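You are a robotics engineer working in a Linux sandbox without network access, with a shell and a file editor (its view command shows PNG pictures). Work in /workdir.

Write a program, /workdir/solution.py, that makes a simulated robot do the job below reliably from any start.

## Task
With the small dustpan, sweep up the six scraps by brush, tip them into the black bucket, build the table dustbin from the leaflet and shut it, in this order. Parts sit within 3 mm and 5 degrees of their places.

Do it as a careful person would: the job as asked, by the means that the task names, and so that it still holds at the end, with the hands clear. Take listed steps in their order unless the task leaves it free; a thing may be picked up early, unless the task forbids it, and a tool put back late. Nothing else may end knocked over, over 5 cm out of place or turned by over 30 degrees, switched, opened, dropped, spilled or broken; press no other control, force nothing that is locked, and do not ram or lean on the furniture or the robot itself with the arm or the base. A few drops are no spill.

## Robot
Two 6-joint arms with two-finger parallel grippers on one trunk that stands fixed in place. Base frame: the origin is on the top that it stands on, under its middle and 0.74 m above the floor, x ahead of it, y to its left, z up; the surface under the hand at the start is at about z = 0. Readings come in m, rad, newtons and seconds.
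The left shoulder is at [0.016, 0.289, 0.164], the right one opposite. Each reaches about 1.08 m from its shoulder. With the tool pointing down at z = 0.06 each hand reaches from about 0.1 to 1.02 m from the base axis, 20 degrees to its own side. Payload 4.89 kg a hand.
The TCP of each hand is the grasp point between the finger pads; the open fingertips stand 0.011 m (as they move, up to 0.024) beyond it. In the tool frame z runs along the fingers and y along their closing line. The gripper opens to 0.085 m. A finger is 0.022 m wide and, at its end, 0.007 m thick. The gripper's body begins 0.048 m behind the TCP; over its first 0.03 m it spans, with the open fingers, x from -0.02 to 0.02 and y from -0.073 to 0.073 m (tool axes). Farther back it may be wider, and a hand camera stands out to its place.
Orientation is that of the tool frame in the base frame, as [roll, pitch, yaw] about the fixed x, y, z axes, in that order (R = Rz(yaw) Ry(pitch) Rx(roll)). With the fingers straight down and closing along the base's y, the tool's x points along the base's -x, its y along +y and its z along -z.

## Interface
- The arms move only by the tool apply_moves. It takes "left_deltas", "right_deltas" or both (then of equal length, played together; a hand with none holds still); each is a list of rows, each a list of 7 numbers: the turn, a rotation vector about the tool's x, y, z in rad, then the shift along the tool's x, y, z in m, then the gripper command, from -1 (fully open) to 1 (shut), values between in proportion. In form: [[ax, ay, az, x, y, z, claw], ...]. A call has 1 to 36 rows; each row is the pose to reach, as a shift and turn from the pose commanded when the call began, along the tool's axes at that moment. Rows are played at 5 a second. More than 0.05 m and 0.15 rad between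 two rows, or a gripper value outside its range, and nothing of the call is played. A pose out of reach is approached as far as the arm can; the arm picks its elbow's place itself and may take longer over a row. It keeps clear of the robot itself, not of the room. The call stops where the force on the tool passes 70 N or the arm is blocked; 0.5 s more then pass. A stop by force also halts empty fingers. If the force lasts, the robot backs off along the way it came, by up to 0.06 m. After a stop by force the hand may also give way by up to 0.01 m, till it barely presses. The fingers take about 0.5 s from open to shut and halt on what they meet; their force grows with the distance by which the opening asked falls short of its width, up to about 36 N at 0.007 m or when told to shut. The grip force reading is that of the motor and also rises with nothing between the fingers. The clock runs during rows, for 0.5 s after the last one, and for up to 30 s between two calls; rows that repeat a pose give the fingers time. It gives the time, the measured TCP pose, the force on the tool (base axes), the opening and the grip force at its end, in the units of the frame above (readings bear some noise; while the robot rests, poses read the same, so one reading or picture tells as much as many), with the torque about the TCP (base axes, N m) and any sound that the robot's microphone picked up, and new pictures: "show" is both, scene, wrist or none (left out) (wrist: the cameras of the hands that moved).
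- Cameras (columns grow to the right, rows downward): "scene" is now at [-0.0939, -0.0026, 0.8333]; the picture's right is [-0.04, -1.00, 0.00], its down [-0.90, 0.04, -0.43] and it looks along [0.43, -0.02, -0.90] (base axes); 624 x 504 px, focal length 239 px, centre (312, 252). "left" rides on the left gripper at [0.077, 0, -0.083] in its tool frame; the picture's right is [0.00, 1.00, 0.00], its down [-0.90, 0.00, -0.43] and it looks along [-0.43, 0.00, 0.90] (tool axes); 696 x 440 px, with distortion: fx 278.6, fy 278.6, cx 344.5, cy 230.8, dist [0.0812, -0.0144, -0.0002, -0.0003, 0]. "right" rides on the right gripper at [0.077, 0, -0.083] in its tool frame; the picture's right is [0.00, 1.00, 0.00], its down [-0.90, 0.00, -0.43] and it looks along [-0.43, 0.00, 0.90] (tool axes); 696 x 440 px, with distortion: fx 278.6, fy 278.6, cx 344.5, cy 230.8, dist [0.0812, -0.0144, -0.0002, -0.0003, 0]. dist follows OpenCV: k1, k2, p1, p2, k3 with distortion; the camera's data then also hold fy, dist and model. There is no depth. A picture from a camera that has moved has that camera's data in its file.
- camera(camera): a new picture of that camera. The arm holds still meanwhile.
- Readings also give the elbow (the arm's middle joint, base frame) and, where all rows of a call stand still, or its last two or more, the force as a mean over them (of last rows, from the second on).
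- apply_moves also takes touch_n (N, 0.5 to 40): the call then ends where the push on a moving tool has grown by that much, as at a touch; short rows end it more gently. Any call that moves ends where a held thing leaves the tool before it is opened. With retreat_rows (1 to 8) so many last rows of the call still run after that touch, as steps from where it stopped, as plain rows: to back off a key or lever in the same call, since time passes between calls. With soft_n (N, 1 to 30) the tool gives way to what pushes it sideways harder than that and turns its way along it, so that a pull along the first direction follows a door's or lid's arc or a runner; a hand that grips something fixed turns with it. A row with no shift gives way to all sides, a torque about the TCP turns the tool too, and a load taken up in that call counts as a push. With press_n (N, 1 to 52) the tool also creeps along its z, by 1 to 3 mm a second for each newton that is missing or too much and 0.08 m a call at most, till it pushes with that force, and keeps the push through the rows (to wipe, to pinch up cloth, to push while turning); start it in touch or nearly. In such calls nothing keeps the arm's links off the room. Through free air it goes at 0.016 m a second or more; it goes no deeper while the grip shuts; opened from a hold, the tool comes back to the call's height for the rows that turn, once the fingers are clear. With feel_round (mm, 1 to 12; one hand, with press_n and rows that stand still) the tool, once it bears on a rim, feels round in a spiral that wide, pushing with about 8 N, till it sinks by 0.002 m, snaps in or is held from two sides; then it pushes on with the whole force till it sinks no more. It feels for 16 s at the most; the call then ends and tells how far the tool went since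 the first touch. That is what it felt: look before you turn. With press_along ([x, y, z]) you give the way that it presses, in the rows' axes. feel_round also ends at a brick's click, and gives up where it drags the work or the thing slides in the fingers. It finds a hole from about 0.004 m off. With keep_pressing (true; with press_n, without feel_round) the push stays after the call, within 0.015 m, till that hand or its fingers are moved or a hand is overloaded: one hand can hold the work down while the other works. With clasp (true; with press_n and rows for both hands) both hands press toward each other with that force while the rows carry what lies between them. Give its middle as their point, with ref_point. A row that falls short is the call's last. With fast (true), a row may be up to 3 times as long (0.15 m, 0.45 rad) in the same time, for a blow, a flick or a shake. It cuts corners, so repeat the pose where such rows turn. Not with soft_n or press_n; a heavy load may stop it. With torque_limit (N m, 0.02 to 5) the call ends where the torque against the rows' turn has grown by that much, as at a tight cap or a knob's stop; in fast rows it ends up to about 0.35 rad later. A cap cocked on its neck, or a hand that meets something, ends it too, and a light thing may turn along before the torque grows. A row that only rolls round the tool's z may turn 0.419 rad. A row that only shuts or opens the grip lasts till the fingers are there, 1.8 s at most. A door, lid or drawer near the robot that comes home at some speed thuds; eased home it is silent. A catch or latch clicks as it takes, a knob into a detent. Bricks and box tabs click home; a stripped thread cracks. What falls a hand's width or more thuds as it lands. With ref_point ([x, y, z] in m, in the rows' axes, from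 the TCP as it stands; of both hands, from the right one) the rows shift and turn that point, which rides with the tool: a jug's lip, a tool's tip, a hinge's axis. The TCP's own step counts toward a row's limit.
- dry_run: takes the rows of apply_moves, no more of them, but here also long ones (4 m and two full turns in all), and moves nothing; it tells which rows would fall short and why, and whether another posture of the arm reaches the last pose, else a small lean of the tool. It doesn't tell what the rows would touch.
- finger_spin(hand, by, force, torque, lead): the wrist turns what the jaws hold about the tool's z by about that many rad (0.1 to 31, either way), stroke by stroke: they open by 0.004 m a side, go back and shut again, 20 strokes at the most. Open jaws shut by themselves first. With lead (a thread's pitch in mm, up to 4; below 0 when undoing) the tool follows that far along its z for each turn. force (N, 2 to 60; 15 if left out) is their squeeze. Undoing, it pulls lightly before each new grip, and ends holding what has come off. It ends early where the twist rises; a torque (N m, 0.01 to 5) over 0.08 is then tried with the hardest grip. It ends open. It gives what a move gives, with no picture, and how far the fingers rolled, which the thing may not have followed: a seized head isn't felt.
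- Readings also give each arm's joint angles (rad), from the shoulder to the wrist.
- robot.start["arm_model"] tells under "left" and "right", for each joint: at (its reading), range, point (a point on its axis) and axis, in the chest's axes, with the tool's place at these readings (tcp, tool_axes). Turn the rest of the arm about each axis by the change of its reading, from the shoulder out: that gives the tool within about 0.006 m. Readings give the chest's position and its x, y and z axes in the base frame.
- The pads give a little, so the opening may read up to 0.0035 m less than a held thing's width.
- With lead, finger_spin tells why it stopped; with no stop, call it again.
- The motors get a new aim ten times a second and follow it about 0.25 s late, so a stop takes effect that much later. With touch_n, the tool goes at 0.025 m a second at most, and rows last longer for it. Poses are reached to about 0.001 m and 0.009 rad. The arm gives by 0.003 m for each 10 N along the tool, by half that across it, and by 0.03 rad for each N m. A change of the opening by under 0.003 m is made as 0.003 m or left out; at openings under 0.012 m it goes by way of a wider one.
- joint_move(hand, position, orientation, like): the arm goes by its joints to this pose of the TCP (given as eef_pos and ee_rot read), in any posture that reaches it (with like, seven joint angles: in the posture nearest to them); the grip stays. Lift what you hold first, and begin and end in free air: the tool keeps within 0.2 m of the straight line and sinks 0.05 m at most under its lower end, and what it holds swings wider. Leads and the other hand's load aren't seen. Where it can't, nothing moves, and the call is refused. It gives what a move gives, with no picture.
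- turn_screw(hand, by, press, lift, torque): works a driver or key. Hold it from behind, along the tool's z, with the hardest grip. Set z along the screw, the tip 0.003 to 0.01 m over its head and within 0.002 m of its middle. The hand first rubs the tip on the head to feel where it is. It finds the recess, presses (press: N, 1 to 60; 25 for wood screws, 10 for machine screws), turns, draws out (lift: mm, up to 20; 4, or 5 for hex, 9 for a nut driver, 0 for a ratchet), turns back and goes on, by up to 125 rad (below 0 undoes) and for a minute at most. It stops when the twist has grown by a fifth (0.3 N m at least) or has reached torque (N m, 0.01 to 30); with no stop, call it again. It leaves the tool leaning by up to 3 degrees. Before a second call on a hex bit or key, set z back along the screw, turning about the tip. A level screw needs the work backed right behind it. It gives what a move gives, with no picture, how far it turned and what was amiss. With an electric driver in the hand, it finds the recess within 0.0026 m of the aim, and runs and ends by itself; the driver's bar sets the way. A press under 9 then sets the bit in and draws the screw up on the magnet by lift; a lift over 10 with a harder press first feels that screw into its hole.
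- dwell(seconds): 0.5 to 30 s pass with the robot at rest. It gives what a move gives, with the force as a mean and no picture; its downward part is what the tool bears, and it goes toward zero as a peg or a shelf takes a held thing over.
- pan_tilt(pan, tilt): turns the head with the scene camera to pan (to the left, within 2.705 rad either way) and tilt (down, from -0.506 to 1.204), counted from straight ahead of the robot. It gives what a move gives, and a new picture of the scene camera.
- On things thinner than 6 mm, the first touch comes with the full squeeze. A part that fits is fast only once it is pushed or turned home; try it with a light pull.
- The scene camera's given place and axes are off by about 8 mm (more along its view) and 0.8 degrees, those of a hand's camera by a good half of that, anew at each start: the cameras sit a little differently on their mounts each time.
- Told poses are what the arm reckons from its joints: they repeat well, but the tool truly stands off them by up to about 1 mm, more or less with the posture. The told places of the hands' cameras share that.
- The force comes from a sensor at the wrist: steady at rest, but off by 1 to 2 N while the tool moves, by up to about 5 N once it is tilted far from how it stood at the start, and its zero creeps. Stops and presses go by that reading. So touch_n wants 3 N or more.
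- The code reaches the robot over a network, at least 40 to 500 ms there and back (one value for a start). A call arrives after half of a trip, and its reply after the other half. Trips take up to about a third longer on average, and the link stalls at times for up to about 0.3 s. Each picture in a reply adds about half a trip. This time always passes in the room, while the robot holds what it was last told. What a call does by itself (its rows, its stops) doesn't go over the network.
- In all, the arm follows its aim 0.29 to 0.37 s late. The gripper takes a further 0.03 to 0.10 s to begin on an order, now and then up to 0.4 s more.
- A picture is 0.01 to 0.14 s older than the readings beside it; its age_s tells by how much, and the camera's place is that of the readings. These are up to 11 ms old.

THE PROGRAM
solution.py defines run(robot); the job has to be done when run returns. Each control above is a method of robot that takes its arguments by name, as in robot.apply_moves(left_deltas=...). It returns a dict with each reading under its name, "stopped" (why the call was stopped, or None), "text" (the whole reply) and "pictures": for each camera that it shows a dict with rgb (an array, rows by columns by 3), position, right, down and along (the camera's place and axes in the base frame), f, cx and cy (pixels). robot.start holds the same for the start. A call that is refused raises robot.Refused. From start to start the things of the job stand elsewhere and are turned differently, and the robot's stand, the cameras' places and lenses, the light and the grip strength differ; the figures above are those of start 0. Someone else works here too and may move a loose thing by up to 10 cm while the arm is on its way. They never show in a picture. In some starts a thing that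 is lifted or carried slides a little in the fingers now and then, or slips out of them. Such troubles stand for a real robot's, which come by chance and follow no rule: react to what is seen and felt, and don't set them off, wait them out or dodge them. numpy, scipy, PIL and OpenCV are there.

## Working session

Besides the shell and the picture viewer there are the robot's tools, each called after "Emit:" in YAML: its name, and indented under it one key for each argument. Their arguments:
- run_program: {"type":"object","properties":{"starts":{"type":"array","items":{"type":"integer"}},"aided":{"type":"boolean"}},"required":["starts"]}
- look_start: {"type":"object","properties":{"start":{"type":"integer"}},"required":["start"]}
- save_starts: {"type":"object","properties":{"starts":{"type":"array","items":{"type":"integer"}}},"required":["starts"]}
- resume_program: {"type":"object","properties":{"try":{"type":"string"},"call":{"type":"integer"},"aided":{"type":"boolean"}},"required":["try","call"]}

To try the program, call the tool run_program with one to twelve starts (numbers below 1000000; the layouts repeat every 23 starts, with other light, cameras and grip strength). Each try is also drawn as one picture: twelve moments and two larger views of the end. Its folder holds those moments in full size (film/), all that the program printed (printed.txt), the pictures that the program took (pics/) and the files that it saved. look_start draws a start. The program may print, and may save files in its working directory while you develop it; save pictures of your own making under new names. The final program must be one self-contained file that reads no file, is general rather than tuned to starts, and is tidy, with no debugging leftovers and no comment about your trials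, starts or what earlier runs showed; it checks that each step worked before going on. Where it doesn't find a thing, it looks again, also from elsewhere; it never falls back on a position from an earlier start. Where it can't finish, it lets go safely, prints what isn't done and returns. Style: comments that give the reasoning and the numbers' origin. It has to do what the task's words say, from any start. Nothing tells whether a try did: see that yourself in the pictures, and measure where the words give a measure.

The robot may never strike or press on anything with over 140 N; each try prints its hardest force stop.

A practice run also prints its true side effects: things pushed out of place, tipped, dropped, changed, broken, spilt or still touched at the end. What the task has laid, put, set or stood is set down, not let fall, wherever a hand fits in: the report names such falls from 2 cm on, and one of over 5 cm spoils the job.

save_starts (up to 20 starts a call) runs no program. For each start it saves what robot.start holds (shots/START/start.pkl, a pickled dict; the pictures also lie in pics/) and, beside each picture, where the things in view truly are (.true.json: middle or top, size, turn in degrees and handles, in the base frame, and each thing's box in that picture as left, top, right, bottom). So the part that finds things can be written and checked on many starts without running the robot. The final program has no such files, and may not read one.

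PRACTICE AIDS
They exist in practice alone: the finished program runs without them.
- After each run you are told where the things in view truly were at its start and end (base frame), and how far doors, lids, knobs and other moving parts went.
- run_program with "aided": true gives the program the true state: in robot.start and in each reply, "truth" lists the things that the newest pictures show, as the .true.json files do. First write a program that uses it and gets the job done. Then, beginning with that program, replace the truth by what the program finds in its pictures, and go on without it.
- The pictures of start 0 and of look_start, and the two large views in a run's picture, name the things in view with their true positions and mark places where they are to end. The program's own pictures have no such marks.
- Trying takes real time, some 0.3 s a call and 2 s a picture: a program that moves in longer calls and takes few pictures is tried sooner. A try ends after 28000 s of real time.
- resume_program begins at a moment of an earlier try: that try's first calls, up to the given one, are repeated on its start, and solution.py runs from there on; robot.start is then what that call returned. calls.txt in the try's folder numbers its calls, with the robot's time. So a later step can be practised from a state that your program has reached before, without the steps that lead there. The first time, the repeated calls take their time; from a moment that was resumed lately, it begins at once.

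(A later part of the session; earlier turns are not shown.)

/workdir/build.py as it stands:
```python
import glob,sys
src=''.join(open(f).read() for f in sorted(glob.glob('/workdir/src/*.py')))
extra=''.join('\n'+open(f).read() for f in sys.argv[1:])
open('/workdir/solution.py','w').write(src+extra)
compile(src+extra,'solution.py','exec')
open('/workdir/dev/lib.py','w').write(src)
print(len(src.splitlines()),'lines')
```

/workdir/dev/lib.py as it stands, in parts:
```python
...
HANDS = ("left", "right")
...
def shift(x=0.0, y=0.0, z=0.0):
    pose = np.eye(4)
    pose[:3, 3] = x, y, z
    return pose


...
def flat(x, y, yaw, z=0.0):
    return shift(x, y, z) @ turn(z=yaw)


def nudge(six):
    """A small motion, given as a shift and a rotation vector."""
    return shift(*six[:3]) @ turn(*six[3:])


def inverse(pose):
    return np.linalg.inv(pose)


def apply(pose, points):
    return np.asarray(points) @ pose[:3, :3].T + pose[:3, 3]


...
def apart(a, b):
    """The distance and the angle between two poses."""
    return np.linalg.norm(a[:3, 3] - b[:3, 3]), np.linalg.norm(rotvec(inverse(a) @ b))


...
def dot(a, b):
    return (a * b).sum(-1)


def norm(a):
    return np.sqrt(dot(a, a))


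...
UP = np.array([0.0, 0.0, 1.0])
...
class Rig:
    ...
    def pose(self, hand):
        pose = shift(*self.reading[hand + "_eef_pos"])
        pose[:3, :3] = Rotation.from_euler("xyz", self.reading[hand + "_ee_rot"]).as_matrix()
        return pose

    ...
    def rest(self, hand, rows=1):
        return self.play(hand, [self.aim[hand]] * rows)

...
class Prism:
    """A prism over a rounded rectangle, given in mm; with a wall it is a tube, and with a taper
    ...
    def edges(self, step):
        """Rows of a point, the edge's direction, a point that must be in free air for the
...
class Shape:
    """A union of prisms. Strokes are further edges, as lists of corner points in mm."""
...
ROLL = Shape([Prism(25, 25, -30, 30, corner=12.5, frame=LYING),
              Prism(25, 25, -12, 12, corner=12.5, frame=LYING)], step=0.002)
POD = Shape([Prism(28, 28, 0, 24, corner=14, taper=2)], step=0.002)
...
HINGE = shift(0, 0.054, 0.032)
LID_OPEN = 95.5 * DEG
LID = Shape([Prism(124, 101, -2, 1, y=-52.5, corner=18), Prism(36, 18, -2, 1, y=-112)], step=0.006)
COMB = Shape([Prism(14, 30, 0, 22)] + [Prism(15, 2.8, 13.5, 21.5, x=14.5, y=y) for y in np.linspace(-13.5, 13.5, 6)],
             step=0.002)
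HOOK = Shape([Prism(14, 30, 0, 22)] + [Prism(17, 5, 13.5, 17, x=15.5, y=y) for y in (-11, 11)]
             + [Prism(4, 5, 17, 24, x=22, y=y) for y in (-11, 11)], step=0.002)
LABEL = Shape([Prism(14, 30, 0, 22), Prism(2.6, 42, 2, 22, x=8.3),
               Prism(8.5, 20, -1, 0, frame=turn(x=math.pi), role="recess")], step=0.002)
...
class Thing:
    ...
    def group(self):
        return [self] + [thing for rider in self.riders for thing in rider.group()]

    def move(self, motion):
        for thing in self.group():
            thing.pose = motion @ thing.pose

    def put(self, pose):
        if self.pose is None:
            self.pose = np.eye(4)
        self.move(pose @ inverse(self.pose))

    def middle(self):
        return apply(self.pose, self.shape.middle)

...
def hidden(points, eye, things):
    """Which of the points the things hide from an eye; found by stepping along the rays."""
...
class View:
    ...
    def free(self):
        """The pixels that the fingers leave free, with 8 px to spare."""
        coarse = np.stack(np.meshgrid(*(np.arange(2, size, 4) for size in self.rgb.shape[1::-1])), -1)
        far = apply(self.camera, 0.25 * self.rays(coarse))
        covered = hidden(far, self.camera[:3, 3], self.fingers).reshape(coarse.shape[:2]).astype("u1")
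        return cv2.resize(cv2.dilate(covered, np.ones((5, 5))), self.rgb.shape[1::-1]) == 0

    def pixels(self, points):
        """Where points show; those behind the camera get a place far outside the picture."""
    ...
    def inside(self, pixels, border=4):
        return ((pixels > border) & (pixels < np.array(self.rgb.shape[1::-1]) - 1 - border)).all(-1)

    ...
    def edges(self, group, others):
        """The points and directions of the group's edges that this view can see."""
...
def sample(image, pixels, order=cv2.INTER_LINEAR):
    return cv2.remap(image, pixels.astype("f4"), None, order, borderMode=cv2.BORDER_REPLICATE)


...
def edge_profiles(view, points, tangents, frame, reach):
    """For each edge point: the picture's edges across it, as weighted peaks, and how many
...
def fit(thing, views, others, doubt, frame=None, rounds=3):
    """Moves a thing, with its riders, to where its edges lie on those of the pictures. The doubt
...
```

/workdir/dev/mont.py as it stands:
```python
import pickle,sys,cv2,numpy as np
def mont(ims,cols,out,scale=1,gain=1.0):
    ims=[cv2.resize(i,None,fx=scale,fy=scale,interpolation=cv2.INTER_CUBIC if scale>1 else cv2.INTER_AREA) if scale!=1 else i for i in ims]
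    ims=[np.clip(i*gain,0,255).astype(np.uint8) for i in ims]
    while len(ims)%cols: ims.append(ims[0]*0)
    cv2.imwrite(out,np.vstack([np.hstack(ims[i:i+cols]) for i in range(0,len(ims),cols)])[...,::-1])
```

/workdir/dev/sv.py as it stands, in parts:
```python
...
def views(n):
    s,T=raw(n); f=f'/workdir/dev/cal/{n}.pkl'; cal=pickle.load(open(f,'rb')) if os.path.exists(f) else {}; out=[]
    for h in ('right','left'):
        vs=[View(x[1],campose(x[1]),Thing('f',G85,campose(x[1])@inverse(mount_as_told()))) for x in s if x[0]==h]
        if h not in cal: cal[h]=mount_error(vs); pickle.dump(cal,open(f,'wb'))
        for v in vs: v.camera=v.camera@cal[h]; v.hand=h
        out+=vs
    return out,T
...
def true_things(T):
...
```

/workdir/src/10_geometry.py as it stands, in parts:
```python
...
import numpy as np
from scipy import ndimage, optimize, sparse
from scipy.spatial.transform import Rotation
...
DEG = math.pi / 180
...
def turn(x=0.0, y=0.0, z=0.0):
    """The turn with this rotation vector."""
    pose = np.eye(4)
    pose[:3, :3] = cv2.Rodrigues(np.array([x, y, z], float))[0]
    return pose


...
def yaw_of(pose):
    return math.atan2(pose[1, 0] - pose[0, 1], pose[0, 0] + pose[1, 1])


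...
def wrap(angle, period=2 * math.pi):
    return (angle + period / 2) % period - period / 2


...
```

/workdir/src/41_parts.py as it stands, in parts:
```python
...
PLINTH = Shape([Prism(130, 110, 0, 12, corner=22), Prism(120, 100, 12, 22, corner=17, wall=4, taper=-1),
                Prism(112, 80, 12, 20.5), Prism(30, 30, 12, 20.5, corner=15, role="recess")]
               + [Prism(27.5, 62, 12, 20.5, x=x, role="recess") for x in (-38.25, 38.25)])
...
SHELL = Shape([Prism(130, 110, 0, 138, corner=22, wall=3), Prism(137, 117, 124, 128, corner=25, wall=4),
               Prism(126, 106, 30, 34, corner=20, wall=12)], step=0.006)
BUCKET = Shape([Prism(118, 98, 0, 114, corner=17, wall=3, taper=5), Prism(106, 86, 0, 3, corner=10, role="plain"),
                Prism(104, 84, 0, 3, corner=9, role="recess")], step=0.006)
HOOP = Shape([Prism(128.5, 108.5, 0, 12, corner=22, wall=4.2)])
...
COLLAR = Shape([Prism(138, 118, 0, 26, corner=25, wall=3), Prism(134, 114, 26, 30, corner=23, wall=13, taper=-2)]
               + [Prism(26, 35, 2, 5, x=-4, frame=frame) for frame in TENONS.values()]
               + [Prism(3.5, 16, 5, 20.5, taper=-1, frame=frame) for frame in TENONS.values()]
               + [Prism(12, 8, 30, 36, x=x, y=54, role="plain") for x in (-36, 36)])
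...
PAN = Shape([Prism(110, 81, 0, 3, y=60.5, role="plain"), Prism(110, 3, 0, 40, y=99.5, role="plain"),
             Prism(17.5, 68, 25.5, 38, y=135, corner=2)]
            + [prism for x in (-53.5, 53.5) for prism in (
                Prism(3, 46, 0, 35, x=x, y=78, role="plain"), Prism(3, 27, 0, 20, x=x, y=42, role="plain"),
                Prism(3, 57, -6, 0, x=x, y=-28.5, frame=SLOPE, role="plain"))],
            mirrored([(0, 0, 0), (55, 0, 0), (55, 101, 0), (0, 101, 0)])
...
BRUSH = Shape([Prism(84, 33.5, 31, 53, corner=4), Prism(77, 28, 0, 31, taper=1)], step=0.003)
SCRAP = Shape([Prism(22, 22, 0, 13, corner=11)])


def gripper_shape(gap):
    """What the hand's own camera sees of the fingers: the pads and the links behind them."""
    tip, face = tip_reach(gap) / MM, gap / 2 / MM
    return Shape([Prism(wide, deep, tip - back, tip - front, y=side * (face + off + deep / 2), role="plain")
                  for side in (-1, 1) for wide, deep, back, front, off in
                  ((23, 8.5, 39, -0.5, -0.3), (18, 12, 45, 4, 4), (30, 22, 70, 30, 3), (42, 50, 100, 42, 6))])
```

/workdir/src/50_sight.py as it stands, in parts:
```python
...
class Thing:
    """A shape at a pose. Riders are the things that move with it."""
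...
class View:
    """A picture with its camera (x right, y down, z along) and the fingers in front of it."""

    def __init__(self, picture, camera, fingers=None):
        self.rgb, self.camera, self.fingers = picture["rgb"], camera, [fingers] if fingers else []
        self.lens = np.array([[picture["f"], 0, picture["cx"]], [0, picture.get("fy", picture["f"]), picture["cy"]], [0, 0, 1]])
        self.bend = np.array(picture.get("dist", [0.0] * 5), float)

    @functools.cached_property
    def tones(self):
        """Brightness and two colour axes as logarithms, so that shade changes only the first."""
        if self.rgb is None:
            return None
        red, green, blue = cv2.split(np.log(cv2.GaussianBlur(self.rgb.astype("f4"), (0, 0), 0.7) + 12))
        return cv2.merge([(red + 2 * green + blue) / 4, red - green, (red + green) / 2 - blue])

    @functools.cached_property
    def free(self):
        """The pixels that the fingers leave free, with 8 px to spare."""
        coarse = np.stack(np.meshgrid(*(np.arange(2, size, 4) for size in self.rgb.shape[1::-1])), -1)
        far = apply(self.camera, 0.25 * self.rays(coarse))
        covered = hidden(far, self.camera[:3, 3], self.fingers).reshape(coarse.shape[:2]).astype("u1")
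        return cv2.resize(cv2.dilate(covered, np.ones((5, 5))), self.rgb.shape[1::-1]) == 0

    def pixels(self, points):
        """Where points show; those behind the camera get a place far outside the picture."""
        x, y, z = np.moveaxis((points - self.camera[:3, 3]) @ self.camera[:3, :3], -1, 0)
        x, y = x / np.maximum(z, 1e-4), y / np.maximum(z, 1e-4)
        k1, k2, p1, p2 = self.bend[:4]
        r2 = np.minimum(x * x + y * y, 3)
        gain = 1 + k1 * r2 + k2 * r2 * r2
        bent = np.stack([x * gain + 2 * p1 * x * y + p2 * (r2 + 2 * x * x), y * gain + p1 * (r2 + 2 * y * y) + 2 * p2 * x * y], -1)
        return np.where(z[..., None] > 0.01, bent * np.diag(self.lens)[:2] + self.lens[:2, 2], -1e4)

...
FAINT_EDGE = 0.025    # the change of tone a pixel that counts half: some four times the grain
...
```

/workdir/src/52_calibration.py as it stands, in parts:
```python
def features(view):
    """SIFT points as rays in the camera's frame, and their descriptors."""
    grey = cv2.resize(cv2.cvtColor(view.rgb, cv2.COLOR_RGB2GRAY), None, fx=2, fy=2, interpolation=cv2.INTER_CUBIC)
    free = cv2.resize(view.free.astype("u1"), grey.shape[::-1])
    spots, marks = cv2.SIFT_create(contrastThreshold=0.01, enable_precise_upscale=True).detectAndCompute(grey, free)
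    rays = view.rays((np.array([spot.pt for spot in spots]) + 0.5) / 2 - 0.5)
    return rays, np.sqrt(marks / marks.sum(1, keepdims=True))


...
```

```bash
cd /workdir && sed -i 's/cv2.SIFT_create(contrastThreshold=0.01, enable_precise_upscale=True).detectAndCompute(grey, free)/cv2.SIFT_create(contrastThreshold=0.01, enable_precise_upscale=True).detectAndCompute(grey, free)/' src/52_calibration.py && cat > dev/ba.py <<'EOF'
from sv import *
def ba(vs,th,extra=False,perview=0):
    nt=len(th); NX=12+3*nt+6+6*len(vs)
    prior=np.r_[np.tile(np.repeat([0.003,0.005],3),2),np.tile([0.003,0.003,0.03],nt),np.tile([0.01,3,3],2)*(1 if extra else 1e-5),np.tile(np.repeat([0.0004,0.0008],3),len(vs))*(perview or 1e-4)]
    tot=np.zeros(NX)
    for blur in (2.0,1.2,0.8,0.7):
        A=[];W=[];PL=[]
        for k,v in enumerate(vs):
            h=HANDS.index(v.hand)
            for i,t in enumerate(th):
                P,T=v.edges([t],th)
                if len(P)<8: continue
                w,pl,lv=edge_profiles(v,P,T,shift(*t.middle()),10); _,_,lc=edge_profiles(v,P,T,v.camera,1)
                a=np.zeros((len(P),NX)); a[:,6*h:6*h+6]=-lc; a[:,12+3*i:15+3*i]=lv[:,[0,1,5]]
                uv=v.pixels(P); al=v.pixels(P+1e-4*T)-uv; al/=norm(al)[:,None]; ac=al[:,::-1]*[1,-1]
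                o=12+3*nt+3*h; a[:,o]=dot(uv-v.lens[:2,2],ac); a[:,o+1:o+3]=ac
                o=18+3*nt+6*k; a[:,o:o+6]=-lc
                A.append(a);W.append(w);PL.append(pl)
        A,W,PL=map(np.concatenate,(A,W,PL)); A=A*prior; x=np.zeros(NX); r=np.arange(len(A))
        for _ in range(6):
            m=PL-(A@x)[:,None]; s=W*np.exp(-0.5*(m/blur)**2); j=s.argmax(1); w=s[r,j]; m=m[r,j]
            x+=np.linalg.solve(0.4*A.T@(w[:,None]*A)+np.eye(NX),0.4*A.T@(w*m)-x-tot/prior)
        x*=prior; tot+=x
        for k,v in enumerate(vs):
            h=HANDS.index(v.hand); v.camera=v.camera@nudge(x[6*h:6*h+6])@nudge(x[18+3*nt+6*k:][:6]); o=12+3*nt+3*h
            v.lens[[0,1],[0,1]]*=1+x[o]; v.lens[:2,2]+=x[o+1:o+3]
        for i,t in enumerate(th):
            F=shift(*t.middle()); t.move(F@flat(*x[12+3*i:15+3*i])@inverse(F))
    return w.mean(),tot
for n in map(int,sys.argv[1:]):
    for ex,pv in ((0,0),(1,0),(0,1),(1,1)):
        vs,T=views(n); th=[t for t in true_things(T) if not t.tilt and t.name!='brush']; P0=[t.middle() for t in th]
        q,x=ba(vs,th,ex,pv); E=(np.array([t.middle() for t in th])-P0)[:,:2]*1000
        print(n,ex,pv,round(q,3),'mean',np.round(E.mean(0),1),'sd',np.round(E.std(0),1),np.round(x[:12]*1000,1).tolist(),np.round(x[12+3*len(th):][:6]*[1000,1,1,1000,1,1],1).tolist() if ex else '',flush=True)
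EOF
export OMP_NUM_THREADS=1; (python3 dev/ba.py 0 3 5 > /tmp/a.txt 2>&1 &  python3 dev/ba.py 11 20 21 > /tmp/b.txt 2>&1; wait); cat /tmp/a.txt /tmp/b.txt
```

```text
0 0 0 0.653 mean [-0.2 -0.3] sd [0.6 0.7] [0.6, 0.4, 0.9, 2.1, -1.0, 0.4, -0.4, -0.1, 0.1, 0.1, 0.9, 0.8] 
0 1 0 0.66 mean [-0.3 -0.3] sd [0.6 0.7] [0.7, -0.0, -2.5, 0.3, -1.3, 0.5, -2.0, 0.2, -0.3, -0.6, 1.0, 0.9] [9.7, 0.0, 0.2, 0.9, -1.2, 0.5]
0 0 1 0.68 mean [-0.3 -0.2] sd [0.6 0.5] [0.7, 0.4, -0.2, 1.7, -0.7, -0.5, -0.2, -0.1, -0.7, -0.0, 0.1, 0.2] 
0 1 1 0.681 mean [-0.4 -0.2] sd [0.6 0.5] [0.6, 0.3, -1.1, 1.5, -0.9, -0.4, -1.0, -0.0, -0.6, -0.0, 0.2, 0.4] [3.1, -0.1, 0.0, -0.1, -0.5, 0.1]
3 0 0 0.642 mean [0.1 1.3] sd [0.6 1. ] [-0.5, 1.0, -2.2, 0.6, -0.2, 2.7, 1.5, -1.7, -1.5, -4.3, -3.4, 0.6] 
3 1 0 0.644 mean [0.1 1.2] sd [0.6 1. ] [-1.0, 0.4, -0.6, 2.8, -0.1, 2.8, 1.6, -2.4, -1.6, -3.3, -3.4, 0.7] [-4.1, -0.4, -1.2, 0.4, 0.2, -0.8]
3 0 1 0.676 mean [0.1 1. ] sd [0.5 0.7] [-0.9, 1.6, -1.6, 2.6, 0.7, 1.7, 0.9, -0.8, -0.9, -2.3, -1.9, 0.3] 
3 1 1 0.678 mean [0. 1.] sd [0.4 0.7] [-0.9, 1.3, -2.5, 2.6, 0.5, 1.7, 0.2, -1.2, -1.1, -1.6, -2.0, 0.5] [3.1, -0.1, -0.2, 0.8, -0.6, -0.5]
5 0 0 0.728 mean [-1.7  0.4] sd [0.9 0.9] [0.2, -0.6, 0.1, -0.9, 0.3, -1.3, 0.6, -0.6, -0.3, -1.2, -1.5, -1.4] 
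5 1 0 0.72 mean [-1.6  0.3] sd [1.  0.9] [0.1, -0.6, -0.4, -0.9, 0.1, -1.4, -0.5, -1.8, -4.0, -2.9, -1.3, -1.1] [1.4, -0.2, -0.0, 10.5, -0.8, -0.4]
5 0 1 0.745 mean [-1.5  0.5] sd [0.9 0.9] [0.3, -0.6, -0.2, -1.1, 0.4, -2.0, 0.4, 0.2, -0.7, 0.1, -1.5, -1.3] 
5 1 1 0.746 mean [-1.5  0.5] sd [0.9 0.8] [-0.0, -0.5, -0.5, -1.3, 0.4, -1.9, -0.5, -0.2, -4.0, -1.7, -1.5, -1.0] [1.1, -0.3, 0.1, 9.4, -0.8, 0.3]
11 0 0 0.711 mean [ 1.3 -0. ] sd [1.  0.5] [-0.7, 0.1, -0.8, -0.5, 1.4, -0.4, -0.7, -0.2, -1.0, -1.3, 2.1, 0.4] 
11 1 0 0.713 mean [ 1.3 -0. ] sd [0.9 0.6] [-1.5, 0.0, -1.3, -0.6, 1.2, -0.2, -1.0, 0.2, -0.2, -1.4, 1.7, 0.3] [1.4, -0.7, -0.0, -2.9, -0.4, 0.3]
11 0 1 0.732 mean [1.1 0.1] sd [1.  0.6] [-0.3, 0.2, -1.0, -0.1, 0.6, -0.8, -0.0, 0.0, -1.1, -0.4, 0.7, 0.0] 
11 1 1 0.734 mean [1.1 0. ] sd [0.9 0.6] [-0.6, 0.0, -1.9, -0.1, 0.4, -0.8, -1.0, 0.2, -0.6, -0.2, 0.8, 0.2] [2.9, -0.4, -0.1, -1.4, -0.7, 0.1]
20 0 0 0.681 mean [-0.4 -0.5] sd [1.1 0.8] [-0.5, 0.3, -1.0, -0.2, -0.2, 3.4, 0.5, -1.1, -0.9, -2.3, -1.6, 1.2] 
20 1 0 0.685 mean [-0.5 -0.6] sd [1.1 0.8] [-1.1, -0.4, -0.6, 0.8, -0.5, 3.5, 0.1, -1.2, -2.3, -2.6, -1.6, 1.3] [-0.8, -0.6, -0.8, 4.0, -0.3, 0.0]
20 0 1 0.723 mean [-0.4 -0.5] sd [0.9 1. ] [-0.6, 0.2, -1.1, -0.1, 0.3, 2.6, -0.2, -0.3, -1.3, -0.9, 0.0, 0.5] 
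20 1 1 0.723 mean [-0.4 -0.5] sd [0.9 1. ] [-0.9, -0.2, -1.2, 0.4, 0.1, 2.7, -0.7, -0.3, -0.9, -0.5, -0.1, 0.6] [0.5, -0.3, -0.5, -1.2, -0.4, -0.1]
21 0 0 0.714 mean [ 0.2 -0.5] sd [0.4 0.5] [-0.1, -0.3, -0.2, -0.4, 0.5, -0.2, -0.4, -0.9, -0.6, -2.2, 1.1, -0.6] 
21 1 0 0.716 mean [ 0.2 -0.5] sd [0.4 0.5] [-0.4, -0.6, -1.1, -0.8, 0.3, -0.1, -0.7, -1.5, -1.1, -1.8, 1.0, -0.6] [2.7, -0.4, -0.1, 1.6, -0.3, -0.6]
21 0 1 0.73 mean [ 0.2 -0.4] sd [0.5 0.9] [0.1, -0.3, -0.7, -0.6, 0.1, -0.1, -0.4, -0.2, -1.1, -0.7, 0.9, -1.1] 
21 1 1 0.732 mean [ 0.2 -0.4] sd [0.5 1. ] [-0.4, -0.5, -1.1, -1.3, -0.2, -0.1, -1.0, -0.5, -0.4, -0.2, 1.3, -0.9] [0.9, -0.5, 0.0, -2.0, -0.3, -0.3]
```

```bash
cd /workdir && cat > dev/col.py <<'EOF'
from sv import *
import collections
R=collections.defaultdict(list); ims=[]
for n in range(23):
    vs,T=views(n); th=true_things(T)
    g=np.stack(np.meshgrid(np.arange(0.1,0.5,0.02),np.arange(-0.45,0.45,0.02),[0.]),-1).reshape(-1,1,3)
    for v in vs:
        uv=v.pixels(g); ok=v.inside(uv)[:,0]; s=sample(v.tones,uv)[:,0][ok]; base=np.median(s,0); R['table'].append(base)
        for t in th:
            if t.name in('roll','pod','comb','hook','label','hoop','brush','shell','bucket','plinth','pan','collar'):
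                p=apply(t.pose,{'roll':(0,0,0.024),'pod':(0.0,0,0.024),'comb':(0,0,0.022),'hook':(0,0,0.022),'label':(-0.007,0,0.011),'hoop':(0.062,0,0.012),'brush':(0,0,0.053),'shell':(0.065,0,0.1),'bucket':(0.055,0,0.08),'plinth':(0,0.03,0.02),'pan':(0.03,0.04,0.003),'collar':(0.06,0,0.03)}[t.name])[None]
                uv=v.pixels(p)
                if v.inside(uv)[0] and v.free[int(uv[0,1]),int(uv[0,0])] and not t.tilt and not hidden(p+0.002*UP,v.camera[:3,3],th)[0]: R[t.name].append(sample(v.tones,uv[None])[0,0]-base)
    b=[t for t in th if t.name=='brush'][0].pose[:3,3]+[-0.17,0.09,0]
    if n<18:
        v=min(vs,key=lambda v:norm(v.camera[:2,3]-b[:2])+(not v.inside(v.pixels(b),60)))
        G=np.stack(np.broadcast_arrays(b[0]-np.arange(-0.1,0.1,0.0007)[:,None],b[1]-np.arange(-0.105,0.105,0.0007)[None],0.005),-1)
        ims.append(sample(v.rgb,v.pixels(G),cv2.INTER_CUBIC))
for k,v in R.items(): print(k,len(v),np.round(np.percentile(v,[5,50,95],axis=0).T,2).tolist())
mont(ims,6,'pics/t.png')
EOF
python3 dev/col.py
```

```text
table 276 [[4.6, 4.78, 4.98], [-0.02, 0.03, 0.1], [0.04, 0.15, 0.26]]
pan 93 [[-0.43, 0.03, 0.23], [-0.16, -0.14, -0.11], [-0.35, -0.31, -0.27]]
plinth 192 [[-0.17, 0.08, 0.25], [-0.1, -0.09, -0.08], [-0.26, -0.24, -0.21]]
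roll 372 [[-0.24, 0.14, 0.28], [-0.46, -0.45, -0.43], [-0.12, -0.11, -0.09]]
hoop 213 [[-0.25, 0.01, 0.26], [-0.5, -0.35, -0.23], [-0.1, -0.07, -0.02]]
comb 181 [[-0.22, 0.06, 0.36], [0.3, 0.43, 0.47], [0.29, 0.72, 0.92]]
hook 176 [[-0.43, 0.0, 0.3], [-0.61, -0.53, -0.28], [-0.84, -0.77, -0.55]]
brush 150 [[-0.05, 0.19, 0.35], [0.12, 0.14, 0.15], [0.16, 0.22, 0.26]]
pod 186 [[-0.05, 0.25, 0.44], [0.07, 0.09, 0.11], [0.31, 0.64, 0.79]]
bucket 46 [[-1.98, -1.75, -1.57], [-0.15, -0.08, -0.02], [-0.35, -0.27, -0.2]]
shell 38 [[-0.33, -0.08, 0.09], [-0.09, -0.03, -0.01], [-0.21, -0.03, 0.01]]
collar 96 [[0.07, 0.47, 0.68], [-0.07, -0.06, -0.05], [-0.15, -0.13, -0.1]]
```

View /workdir/pics/t.png

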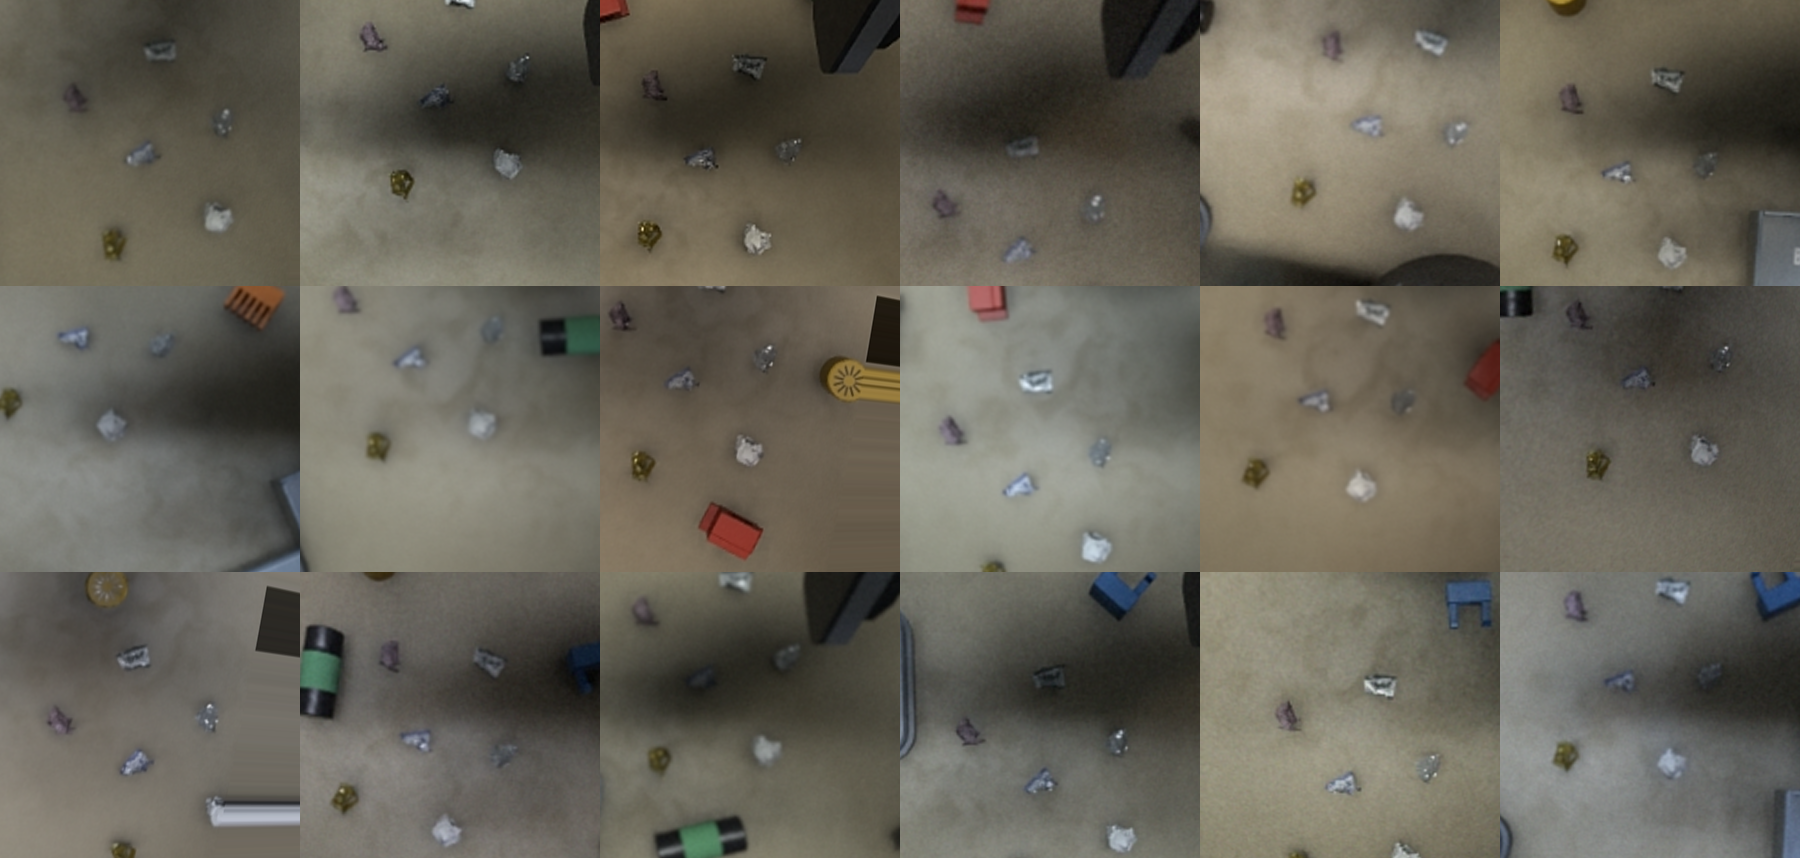

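```bash
cd /workdir && python3 - <<'EOF'
s=open('src/41_parts.py').read()
s=s.replace('''SCRAP = Shape([Prism(22, 22, 0, 13, corner=11)])
''','''SCRAP = Shape([Prism(22, 22, 0, 13, corner=11)])
# The table has walls 20 mm behind its far and left edges.
TABLE = Shape([Prism(800, 1300, -20, 0, role="recess"), Prism(200, 2000, 0, 1500, x=515, role="plain"),
               Prism(2000, 200, 0, 1500, y=765, role="plain")], step=0.012)
# The leaflet stands like a tent, with its printed side toward -x.
LEAFLET = Shape([Prism(20, 420, -280, 0, x=side * -10, frame=shift(z=0.265) @ turn(y=-side * 0.345), role="plain")
                 for side in (-1, 1)],
                [[(-96, -210, 0), (-96, 210, 0), (0, 210, 265), (0, -210, 265), (-96, -210, 0)]], step=0.008)
''')
open('src/41_parts.py','w').write(s)
s=open('src/10_geometry.py').read()
s=s.replace("from scipy import ndimage, optimize, sparse","from scipy import fft, ndimage, optimize")
open('src/10_geometry.py','w').write(s)
EOF
cat > src/54_search.py <<'EOF'
# ---------------------------------------------------------------------------------------
# Searching. Pictures from several places are laid over each other in a level plane: what
# really lies at that height coincides, and all else blurs.
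# ---------------------------------------------------------------------------------------

class Chart:
    """A part of the table (middle, size and cell in m) as these views show it."""

    def __init__(self, views, middle, size, cell):
        counts = [fft.next_fast_len(math.ceil(length / cell)) for length in np.broadcast_to(size, 2)]
        axes = [centre + (np.arange(count) - count // 2) * cell for centre, count in zip(middle, counts)]
        self.views, self.cell = views, cell
        self.grid = np.stack(np.meshgrid(*axes, [0.0], indexing="ij"), -1)[:, :, 0].astype("f4")
        self.spectra = {}

    def layers(self, height):
        """For each view: the view, its tones in the plane at this height, and where they count."""
        for view in self.views:
            pixels = view.pixels(self.grid + height * UP)
            valid = view.inside(pixels) & (sample(view.free.astype("u1"), pixels, cv2.INTER_NEAREST) > 0)
            if valid.any():
                yield view, sample(view.tones, pixels), valid

    def spectrum(self, height):
        """The Fourier transform of the edges at this height. An edge is a complex number with
        twice its angle, so that its two sides add up while clutter cancels."""
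        if height not in self.spectra:
            total, count = np.zeros(self.grid.shape[:2], "c8"), 1.0
            for _, tones, valid in self.layers(height):
                gx, gy = (cv2.Sobel(tones, -1, *order, scale=1 / 8) for order in ((0, 1), (1, 0)))
                xx, xy, yy = dot(gx, gx), dot(gx, gy), dot(gy, gy)
                total += valid * (yy - xx - 2j * xy) / (xx + yy + (1.3 * FAINT_EDGE) ** 2)
                count = count + valid
            self.spectra[height] = fft.fft2(ndimage.gaussian_filter(total / count, 0.7).astype("c8"))
        return self.spectra[height]

    def places(self, shape, rest, yaws, count):
        """The likeliest places, as (score, pose), of a shape that lies in this rest."""
        thing = Thing("", shape, rest)
        points, tangents = apply(rest, shape.points), shape.tangents @ rest[:3, :3].T
        eyes = [(x * shape.radius, y * shape.radius, 0.45) for x, y in ((-1.5, 0), (1.5, 0), (0, -1.5), (0, 1.5))]
        weight = sum(1.0 - hidden(points, np.array(eye), [thing]) for eye in eyes)
        weight *= (np.abs(tangents[:, 2]) < 0.3) & (norm(shape.normals @ rest[:3, :2]) < 0.1)
        level = np.rint(points[:, 2] / (2 * self.cell)).astype(int)
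        levels = sorted(set(level), key=lambda k: -weight[level == k].sum())[:3]
        weight /= weight[np.isin(level, levels)].sum()
        best, best_yaw = np.full(self.grid.shape[:2], -1.0, "f4"), np.zeros(self.grid.shape[:2])
        for yaw in yaws:
            cells = np.rint(apply(turn(z=yaw), points)[:, :2] / self.cell).astype(int) % best.shape
            edge = weight * np.exp(2j * (np.arctan2(tangents[:, 1], tangents[:, 0]) + yaw))
            product = 0
            for k in levels:
                stamp = np.zeros(best.shape, "c8")
                np.add.at(stamp, tuple(cells[level == k].T), edge[level == k])
                height = round(np.average(points[level == k, 2], weights=weight[level == k] + 1e-9), 3)
                product = product + self.spectrum(height) * fft.fft2(stamp).conj()
            score = fft.ifft2(product).real
            best_yaw[score > best] = yaw
            best = np.maximum(best, score)
        return [(best[cell], flat(*self.grid[cell][:2], best_yaw[cell]) @ rest)
                for cell in peaks(best, min(shape.radius / 2, 0.03) / self.cell)[:count]]

    def spots(self, tint, count):
        """Where patches of this tint lie, the clearest first. Glare pales a colour but keeps
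        its hue, so only the direction away from grey is judged."""
        total, seen = np.zeros(self.grid.shape[:2], "f4"), 1.0
        hue = (np.array(tint) - GREY) / norm(np.array(tint) - GREY)
        for view, tones, valid in self.layers(0.02):
            colour = tones[..., 1:] - view.table_tint - GREY
            along, off = colour @ hue, colour @ [hue[1], -hue[0]]
            total += valid * np.clip(along / norm(np.array(tint) - GREY) * 4 - 2, 0, 1) * (np.abs(off) < 0.2 * along)
            seen = seen + valid
        score = ndimage.gaussian_filter(total / seen, 0.006 / self.cell)
        return [self.grid[cell] for cell in peaks(score, 0.02 / self.cell)[:count] if score[cell] > 0.08]


GREY = np.array([-0.07, -0.2])      # the tint of a grey thing, counted from that of the table


def peaks(score, spacing):
    """The cells that are highest within this many cells, the highest first."""
    cells = np.argwhere((score == ndimage.maximum_filter(score, 2 * int(spacing) + 1)) & (score > 0))
    return sorted(map(tuple, cells), key=lambda cell: -score[cell])


def resting(shape, attitude):
    """The pose in which a shape lies on the table in this attitude, with its middle over the origin."""
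    return shift(*-apply(attitude, shape.middle)[:2], -apply(attitude, shape.skin)[:, 2].min()) @ attitude


EOF
python3 - <<'EOF'
s=open('/workdir/src/50_sight.py').read()
s=s.replace('''    def pixels(self, points):''','''    @functools.cached_property
    def table_tint(self):
        """Most of what lies before the robot at table height is bare table."""
        pixels = self.pixels(np.mgrid[0:0.55:0.01, -0.5:0.5:0.01, 0:1].T.reshape(-1, 3))
        columns, rows = pixels[self.inside(pixels)].astype(int).T
        return np.median(self.tones[rows, columns, 1:][self.free[rows, columns]], 0)

    def pixels(self, points):''')
open('/workdir/src/50_sight.py','w').write(s)
EOF
python3 build.py
cat > dev/s1.py <<'EOF'
from sv import *
TINT={'roll':(-0.45,-0.11),'comb':(0.43,0.72),'hook':(-0.53,-0.77),'pod':(0.09,0.64),'label':(0.8,0.4)}
for n in map(int,sys.argv[1:]):
    vs,T=views(n); th=true_things(T); t0=time.time()
    ch=Chart(vs,(0.3,0),(1.1,1.8),0.003); out=[]
    for name,shape,per in (('shell',SHELL,180),('bucket',BUCKET,180),('collar',COLLAR,360),('plinth',PLINTH,180),('hoop',HOOP,180),('pan',PAN,360),('brush',BRUSH,180)):
        c=ch.places(shape,resting(shape,np.eye(4)),np.arange(0,per,5)*DEG,4); t=[x for x in th if x.name==name][0]
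        ok=[i for i,(s,p) in enumerate(c) if norm(p[:2,3]-t.pose[:2,3])<0.012 and abs(wrap(yaw_of(p)-yaw_of(t.pose),per*DEG))<0.12]
        out.append(f"{name} {ok} {c[0][0]:.2f}/{c[1][0]:.2f}")
    s,p=ch.places(TABLE,np.eye(4),np.arange(-6,6.1,0.5)*DEG,1)[0]; out.append(f'table {s:.2f} {np.round(p[:2,3],3)} {yaw_of(p)/DEG:.1f}')
    L=[t for t in T if t['name']=='leaflet'][0]
    s,p=ch.places(LEAFLET,np.eye(4),np.arange(-15,15.1,1)*DEG,1)[0]; out.append(f'leaf {s:.2f} {np.round(p[:2,3]-L["centre"][:2],3)} {yaw_of(p)/DEG-90-L["yaw"]:.1f}')
    for name,tint in TINT.items():
        c=ch.spots(tint,4); out.append(name+' '+str([int(min(norm(x.middle()[:2]-p[:2]) for x in th if x.name==name)*1000) for p in c]))
    print(n,round(time.time()-t0,1),*out,sep=' | ',flush=True)
EOF
export OMP_NUM_THREADS=1; (python3 dev/s1.py 0 1 2 3 > /tmp/a.txt 2>&1 &  python3 dev/s1.py 13 15 19 22 > /tmp/b.txt 2>&1; wait); cat /tmp/a.txt /tmp/b.txt
```

```text
818 lines
0 | 10.8 | shell [0] 0.61/0.28 | bucket [0] 0.67/0.37 | collar [0] 0.53/0.50 | plinth [0] 0.67/0.61 | hoop [0] 0.83/0.66 | pan [0] 0.48/0.41 | brush [0] 0.61/0.30 | table 0.22 [0.321 0.027] 0.0 | leaf 0.37 [ 0.002 -0.001] 0.0 | roll [2, 1, 164, 86] | comb [3, 385, 300, 324] | hook [8, 310, 1107, 298] | pod [1, 391] | label [6, 261, 286, 553]
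1 | 10.8 | shell [0] 0.61/0.28 | bucket [0] 0.57/0.39 | collar [0] 0.44/0.40 | plinth [0] 0.58/0.48 | hoop [0] 0.67/0.59 | pan [0] 0.55/0.38 | brush [0] 0.61/0.31 | table 0.23 [0.324 0.075] 0.0 | leaf 0.37 [0.    0.017] -1.0 | roll [1, 4, 355, 349] | comb [2, 438, 472, 555] | hook [6, 270, 272, 290] | pod [5, 519, 580, 315] | label [5, 284, 305, 254]
2 | 11.1 | shell [0] 0.63/0.24 | bucket [0] 0.61/0.36 | collar [] 0.45/0.44 | plinth [0] 0.66/0.57 | hoop [0] 0.78/0.65 | pan [0] 0.57/0.39 | brush [0] 0.61/0.30 | table 0.24 [0.321 0.027] 0.0 | leaf 0.34 [-0.005 -0.003] 0.0 | roll [2, 4, 188, 109] | comb [6, 297, 297, 65] | hook [6, 863, 366, 339] | pod [3, 565, 458] | label [1, 558, 574, 333]
3 | 10.8 | shell [0] 0.62/0.21 | bucket [0] 0.55/0.35 | collar [0] 0.55/0.43 | plinth [1] 0.54/0.51 | hoop [0] 0.74/0.56 | pan [0] 0.46/0.36 | brush [0] 0.59/0.29 | table 0.20 [0.321 0.03 ] 0.0 | leaf 0.36 [ 0.001 -0.   ] -1.0 | roll [5, 4, 120, 142] | comb [4, 235, 239, 61] | hook [8, 420, 930, 298] | pod [0, 475, 292, 486] | label [4, 504, 519, 617]
13 | 10.8 | shell [0] 0.55/0.23 | bucket [0] 0.51/0.31 | collar [] 0.47/0.46 | plinth [0] 0.63/0.59 | hoop [0] 0.80/0.63 | pan [0] 0.47/0.39 | brush [0] 0.63/0.28 | table 0.23 [0.321 0.126] 0.0 | leaf 0.36 [0.002 0.005] 0.0 | roll [2, 2, 172, 227] | comb [2, 357, 112, 317] | hook [8, 503, 505, 499] | pod [0, 486, 166] | label [2, 463, 445, 650]
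15 | 11.0 | shell [0] 0.56/0.24 | bucket [0] 0.56/0.31 | collar [0] 0.45/0.37 | plinth [0] 0.51/0.39 | hoop [0] 0.52/0.51 | pan [0] 0.48/0.34 | brush [0] 0.62/0.28 | table 0.17 [0.324 0.078] 0.0 | leaf 0.35 [-0.004 -0.006] 0.0 | roll [1, 1, 249, 269] | comb [4, 290, 302, 291] | hook [9, 422, 391, 406] | pod [1, 184] | label [3, 666, 662, 597]
19 | 10.7 | shell [0] 0.51/0.31 | bucket [0] 0.67/0.36 | collar [] 0.45/0.44 | plinth [0] 0.65/0.56 | hoop [0] 0.79/0.65 | pan [0] 0.59/0.36 | brush [0] 0.60/0.30 | table 0.22 [0.321 0.03 ] 0.0 | leaf 0.36 [-0.    -0.002] 0.0 | roll [1, 0, 573, 217] | comb [6, 344, 337, 337] | hook [7, 327, 287, 296] | pod [2, 491, 478, 157] | label [7, 561, 574, 607]
22 | 10.7 | shell [0] 0.53/0.28 | bucket [0] 0.54/0.30 | collar [2] 0.46/0.43 | plinth [0] 0.61/0.57 | hoop [0] 0.78/0.63 | pan [0] 0.48/0.40 | brush [0] 0.63/0.36 | table 0.21 [0.321 0.129] 0.0 | leaf 0.33 [-0.     0.008] 0.0 | roll [2, 1, 352, 278] | comb [1, 461, 359, 387] | hook [8, 582, 567, 575] | pod [1, 328] | label [2, 705, 700, 639]
```

```bash
cd /workdir && cat > dev/s2.py <<'EOF'
from sv import *
I=np.eye(4); HALF=turn(z=math.pi)
CL=[turn(y=a*DEG) for a in (0,40,90,180,270)]+[turn(x=s*math.pi/2) for s in (-1,1)]
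K={'shell':(SHELL,None,[I],180),'bucket':(BUCKET,None,[I],180),'hoop':(HOOP,None,[I],180),'plinth':(PLINTH,None,[I],180),'collar':(COLLAR,None,[I,HALF],180),'pan':(PAN,None,[I,HALF],180),'brush':(BRUSH,None,[I],180),
'roll':(ROLL,(-0.45,-0.11),[I],180),'pod':(POD,(0.09,0.64),[I],1),'comb':(COMB,(0.43,0.72),CL+[HALF@a for a in CL],180),'hook':(HOOK,(-0.53,-0.77),CL+[HALF@a for a in CL],180),'label':(LABEL,(0.8,0.4),CL+[HALF@a for a in CL],180)}
def best_views(vs,p,n):
    return sorted([v for v in vs if v.inside(v.pixels(p),15) and v.free[tuple(v.pixels(p).astype(int)[::-1])]],key=lambda v:norm(v.camera[:3,3]-p))[:n]
for n in map(int,sys.argv[1:]):
    vs,T=views(n); th=true_things(T); t0=time.time()
    ch=Chart(vs,(0.3,0),(1.1,1.8),0.003); out=[]; found=[]
    s,p=ch.places(TABLE,np.eye(4),np.arange(-6,6.1,0.5)*DEG,1)[0]; out.append(f'table {s:.2f} {np.round(p[:2,3],3)} {yaw_of(p)/DEG:.1f}')
    s,p=ch.places(LEAFLET,np.eye(4),np.arange(-15,15.1,1)*DEG,1)[0]; found.append(Thing('leaflet',LEAFLET,p))
    for name in ('shell','bucket','hoop','plinth','collar','pan','brush','roll','roll','pod','comb','hook','label'):
        shape,tint,rests,per=K[name]; t=Thing(name,shape,np.eye(4))
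        if name=='collar': t.riders=[Thing('lid',LID,HINGE@turn(x=-LID_OPEN))]
        def taken(p): return any(norm(o.middle()[:2]-p[:2])<0.4*min(o.shape.radius,0.1) for o in found)
        if tint:
            sp=[p for p in ch.spots(tint,6) if not taken(p)][0]; c2=Chart(best_views(vs,sp,6),sp[:2],0.1,0.0015)
            C=[c2.places(shape,resting(shape,r),np.arange(0,per,10)*DEG,1)[0] for r in rests]
        else:
            C=[c for r in rests for c in [c for c in ch.places(shape,resting(shape,r),np.arange(0,per,5)*DEG,6) if not taken(apply(c[1],shape.middle))][:2]]
        C.sort(key=lambda c:-c[0]); R=[]
        for k,(s,p) in enumerate(C[:8]):
            t.put(p); q=fit(t,best_views(vs,t.middle(),6),found,[.002,.002,0,0,0,.05 if not tint else 0.1]); R.append((q[0],k,t.pose.copy()))
        R.sort(key=lambda r:-r[0]); t.put(R[0][2]); found+=t.group()
        tt=min([x for x in th if x.name==name],key=lambda x:norm(x.middle()-t.middle())); d,a=apart(tt.pose,t.pose)
        if name not in('collar','pan','comb','hook','label'): a=abs(wrap(a,per*DEG))
        out.append(f"{name} {R[0][0]:.2f}/{R[1][0] if len(R)>1 else 0:.2f} k{R[0][1]}"+(f" !!{d*1000:.0f}mm {a/DEG:.0f}deg t{tt.tilt}" if d>0.004 or a>0.08 else ''))
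    print(n,round(time.time()-t0),*out,sep='|',flush=True)
EOF
export OMP_NUM_THREADS=1; (python3 dev/s2.py $(seq 0 11) > /tmp/a.txt 2>&1 &  python3 dev/s2.py $(seq 12 22) > /tmp/b.txt 2>&1; wait); cat /tmp/a.txt /tmp/b.txt | sed 's/ k0//g; s/0\.\([0-9][0-9]\)\//\1\//g; s/\/0\./\//g'
```

```text
0|15|table 0.22 [0.321 0.027] 0.0|shell 57/20|bucket 70/17|hoop 70/53|plinth 62/29|collar 47/37|pan 54/27|brush 49/24|roll 25/00 !!7mm 1deg t0|roll 25/00 !!8mm 5deg t0|pod 80/00|comb 67/58 k7|hook 60/60 k3|label 69/62
1|16|table 0.23 [0.324 0.075] 0.0|shell 59/22|bucket 57/22|hoop 68/55|plinth 62/23|collar 45/33|pan 61/32|brush 67/40|roll 64/00|roll 61/00|pod 66/00|comb 58/53 k2 !!6mm 40deg t43|hook 65/55|label 66/58 k1
2|16|table 0.24 [0.321 0.027] 0.0|shell 54/28|bucket 51/37|hoop 71/57|plinth 64/24|collar 40/32 k1|pan 69/33|brush 57/36|roll 29/00 !!9mm 1deg t0|roll 65/00|pod 72/00|comb 79/65 k4|hook 64/49|label 77/69
3|15|table 0.20 [0.321 0.03 ] 0.0|shell 53/36|bucket 74/25|hoop 71/37|plinth 58/30|collar 43/42 k1 !!4mm 179deg t0|pan 55/31|brush 48/41|roll 33/00 !!11mm 0deg t0|roll 30/00 !!42mm 87deg t0|pod 64/00|comb 46/42 !!17mm 90deg t0|hook 53/48|label 62/55
4|15|table 0.26 [ 0.291 -0.123] 0.0|shell 49/17|bucket 61/19|hoop 66/48|plinth 58/21|collar 51/34|pan 58/25 k2|brush 49/26|roll 26/00 !!8mm 0deg t0|roll 25/00 !!10mm 0deg t0|pod 81/00|comb 56/46 k7 !!9mm 179deg t0|hook 76/75|label 69/63
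5|14|table 0.23 [0.321 0.129] 0.0|shell 67/29|bucket 72/34|hoop 78/58|plinth 70/34|collar 54/46|pan 57/41|brush 63/22|roll 66/00|roll 28/00 !!9mm 1deg t0|pod 77/00|comb 77/70 k2|hook 69/54|label 76/68
6|14|table 0.23 [0.321 0.126] 0.0|shell 61/29|bucket 79/25|hoop 72/62|plinth 66/34|collar 58/45|pan 56/31|brush 53/42|roll 36/00 !!5mm 2deg t0|roll 51/00|pod 76/00|comb 73/54 k5|hook 61/50 k2|label 63/59 k1
7|14|table 0.24 [ 0.318 -0.069] -0.5|shell 46/21|bucket 50/17|hoop 63/48|plinth 57/24|collar 46/37|pan 56/28|brush 44/20|roll 20/00 !!11mm 5deg t0|roll 52/00|pod 72/00|comb 59/55 !!20mm 179deg t0|hook 52/49|label 60/58
8|14|table 0.21 [ 0.321 -0.021] 0.0|shell 53/25|bucket 48/24|hoop 71/57|plinth 64/26|collar 44/38|pan 53/29 !!4mm 0deg t0|brush 54/33|roll 24/00 !!9mm 7deg t0|roll 27/00 !!8mm 1deg t0|pod 74/00|comb 72/54 k3|hook 68/67 k2|label 72/63
9|15|table 0.23 [ 0.321 -0.072] 0.0|shell 53/25|bucket 54/30|hoop 70/49|plinth 65/27|collar 49/37|pan 63/28 k2|brush 47/22|roll 56/00|roll 53/00|pod 81/00|comb 73/66 k3|hook 69/69 k5|label 65/61 k1
10|14|table 0.22 [ 0.324 -0.072] 0.0|shell 49/23|bucket 58/23|hoop 67/51|plinth 58/30|collar 45/37 k1|pan 61/30 k1|brush 49/28|roll 26/00 !!8mm 7deg t0|roll 20/00 !!14mm 1deg t0|pod 77/00|comb 45/44 k1 !!16mm 90deg t0|hook 62/62 k2|label 61/54 k1
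11|13|table 0.21 [0.324 0.027] 0.0|shell 62/24|bucket 70/23|hoop 83/60|plinth 65/29|collar 47/42|pan 53/30 !!7mm 1deg t0|brush 55/33|roll 38/00 !!5mm 1deg t0|roll 69/00|pod 73/00|comb 75/61 k2|hook 58/47|label 66/55
12|16|table 0.23 [ 0.321 -0.021] 0.0|shell 63/20|bucket 66/07|hoop 76/54|plinth 61/30|collar 46/36|pan 54/23|brush 50/34|roll 25/00 !!8mm 5deg t0|roll 61/00|pod 66/00|comb 67/58 k5|hook 66/56|label 64/58 k3
13|16|table 0.23 [0.321 0.126] 0.0|shell 61/29|bucket 66/21|hoop 76/54|plinth 66/29|collar 41/33 k1|pan 51/30 !!6mm 1deg t0|brush 59/38|roll 27/00 !!8mm 2deg t0|roll 27/00 !!14mm 0deg t0|pod 81/00|comb 68/63 k5|hook 63/51|label 66/60
14|16|table 0.24 [0.324 0.03 ] 0.0|shell 60/29|bucket 66/20|hoop 70/50|plinth 55/36|collar 43/38 k1|pan 52/28|brush 51/28|roll 23/00 !!11mm 6deg t0|roll 20/00 !!10mm 0deg t0|pod 74/00|comb 69/69 k6|hook 54/42|label 62/56 k2
15|15|table 0.17 [0.324 0.078] 0.0|shell 42/28 !!6mm 0deg t6|bucket 72/23|hoop 65/58|plinth 64/31|collar 42/37|pan 61/26|brush 66/29|roll 57/00|roll 44/00 !!3mm 7deg t0|pod 76/00|comb 65/63 k3|hook 71/58|label 66/60
16|15|table 0.22 [ 0.321 -0.072] 0.0|shell 61/22|bucket 80/20|hoop 67/54|plinth 67/26|collar 48/40|pan 67/26|brush 55/30|roll 28/00 !!11mm 1deg t0|roll 66/00|pod 80/00|comb 71/62 k2|hook 70/70 k2|label 73/63
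17|14|table 0.23 [0.321 0.126] 0.0|shell 67/29|bucket 77/30|hoop 83/58|plinth 69/26|collar 52/36 k1|pan 57/35 !!5mm 0deg t0|brush 56/26|roll 25/00 !!11mm 7deg t0|roll 67/00|pod 83/00|comb 45/42 k3 !!20mm 180deg t0|hook 63/50|label 73/64
18|14|table 0.22 [0.321 0.078] 0.0|shell 68/27|bucket 79/27|hoop 81/57|plinth 62/23|collar 51/39 k3|pan 56/56|brush 57/32|roll 55/00|roll 60/00|pod 75/00|comb 68/57 k2|hook 59/59|label 67/63
19|14|table 0.22 [0.321 0.03 ] 0.0|shell 53/25|bucket 72/11|hoop 71/54|plinth 59/33|collar 45/36 k1|pan 61/60|brush 53/32|roll 57/00|roll 54/00|pod 74/00|comb 61/60 k2 !!16mm 90deg t0|hook 57/57|label 64/56
20|15|table 0.23 [ 0.321 -0.072] 0.0|shell 56/28|bucket 66/33|hoop 66/54|plinth 67/27|collar 50/38|pan 69/37 k1|brush 53/31|roll 65/00|roll 28/00 !!9mm 7deg t0|pod 68/00|comb 69/57 k2|hook 64/58|label 63/57
21|15|table 0.21 [0.324 0.027] 0.0|shell 63/24|bucket 71/21|hoop 74/57|plinth 69/29|collar 50/39|pan 66/31|brush 55/29|roll 64/00|roll 66/00|pod 80/00|comb 78/78 k4|hook 60/53|label 74/66
22|14|table 0.21 [0.321 0.129] 0.0|shell 57/27|bucket 56/22|hoop 72/56|plinth 63/34|collar 47/42|pan 62/32|brush 62/26|roll 68/00|roll 26/00 !!9mm 10deg t0|pod 78/00|comb 78/64 k5|hook 70/57|label 74/67
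```

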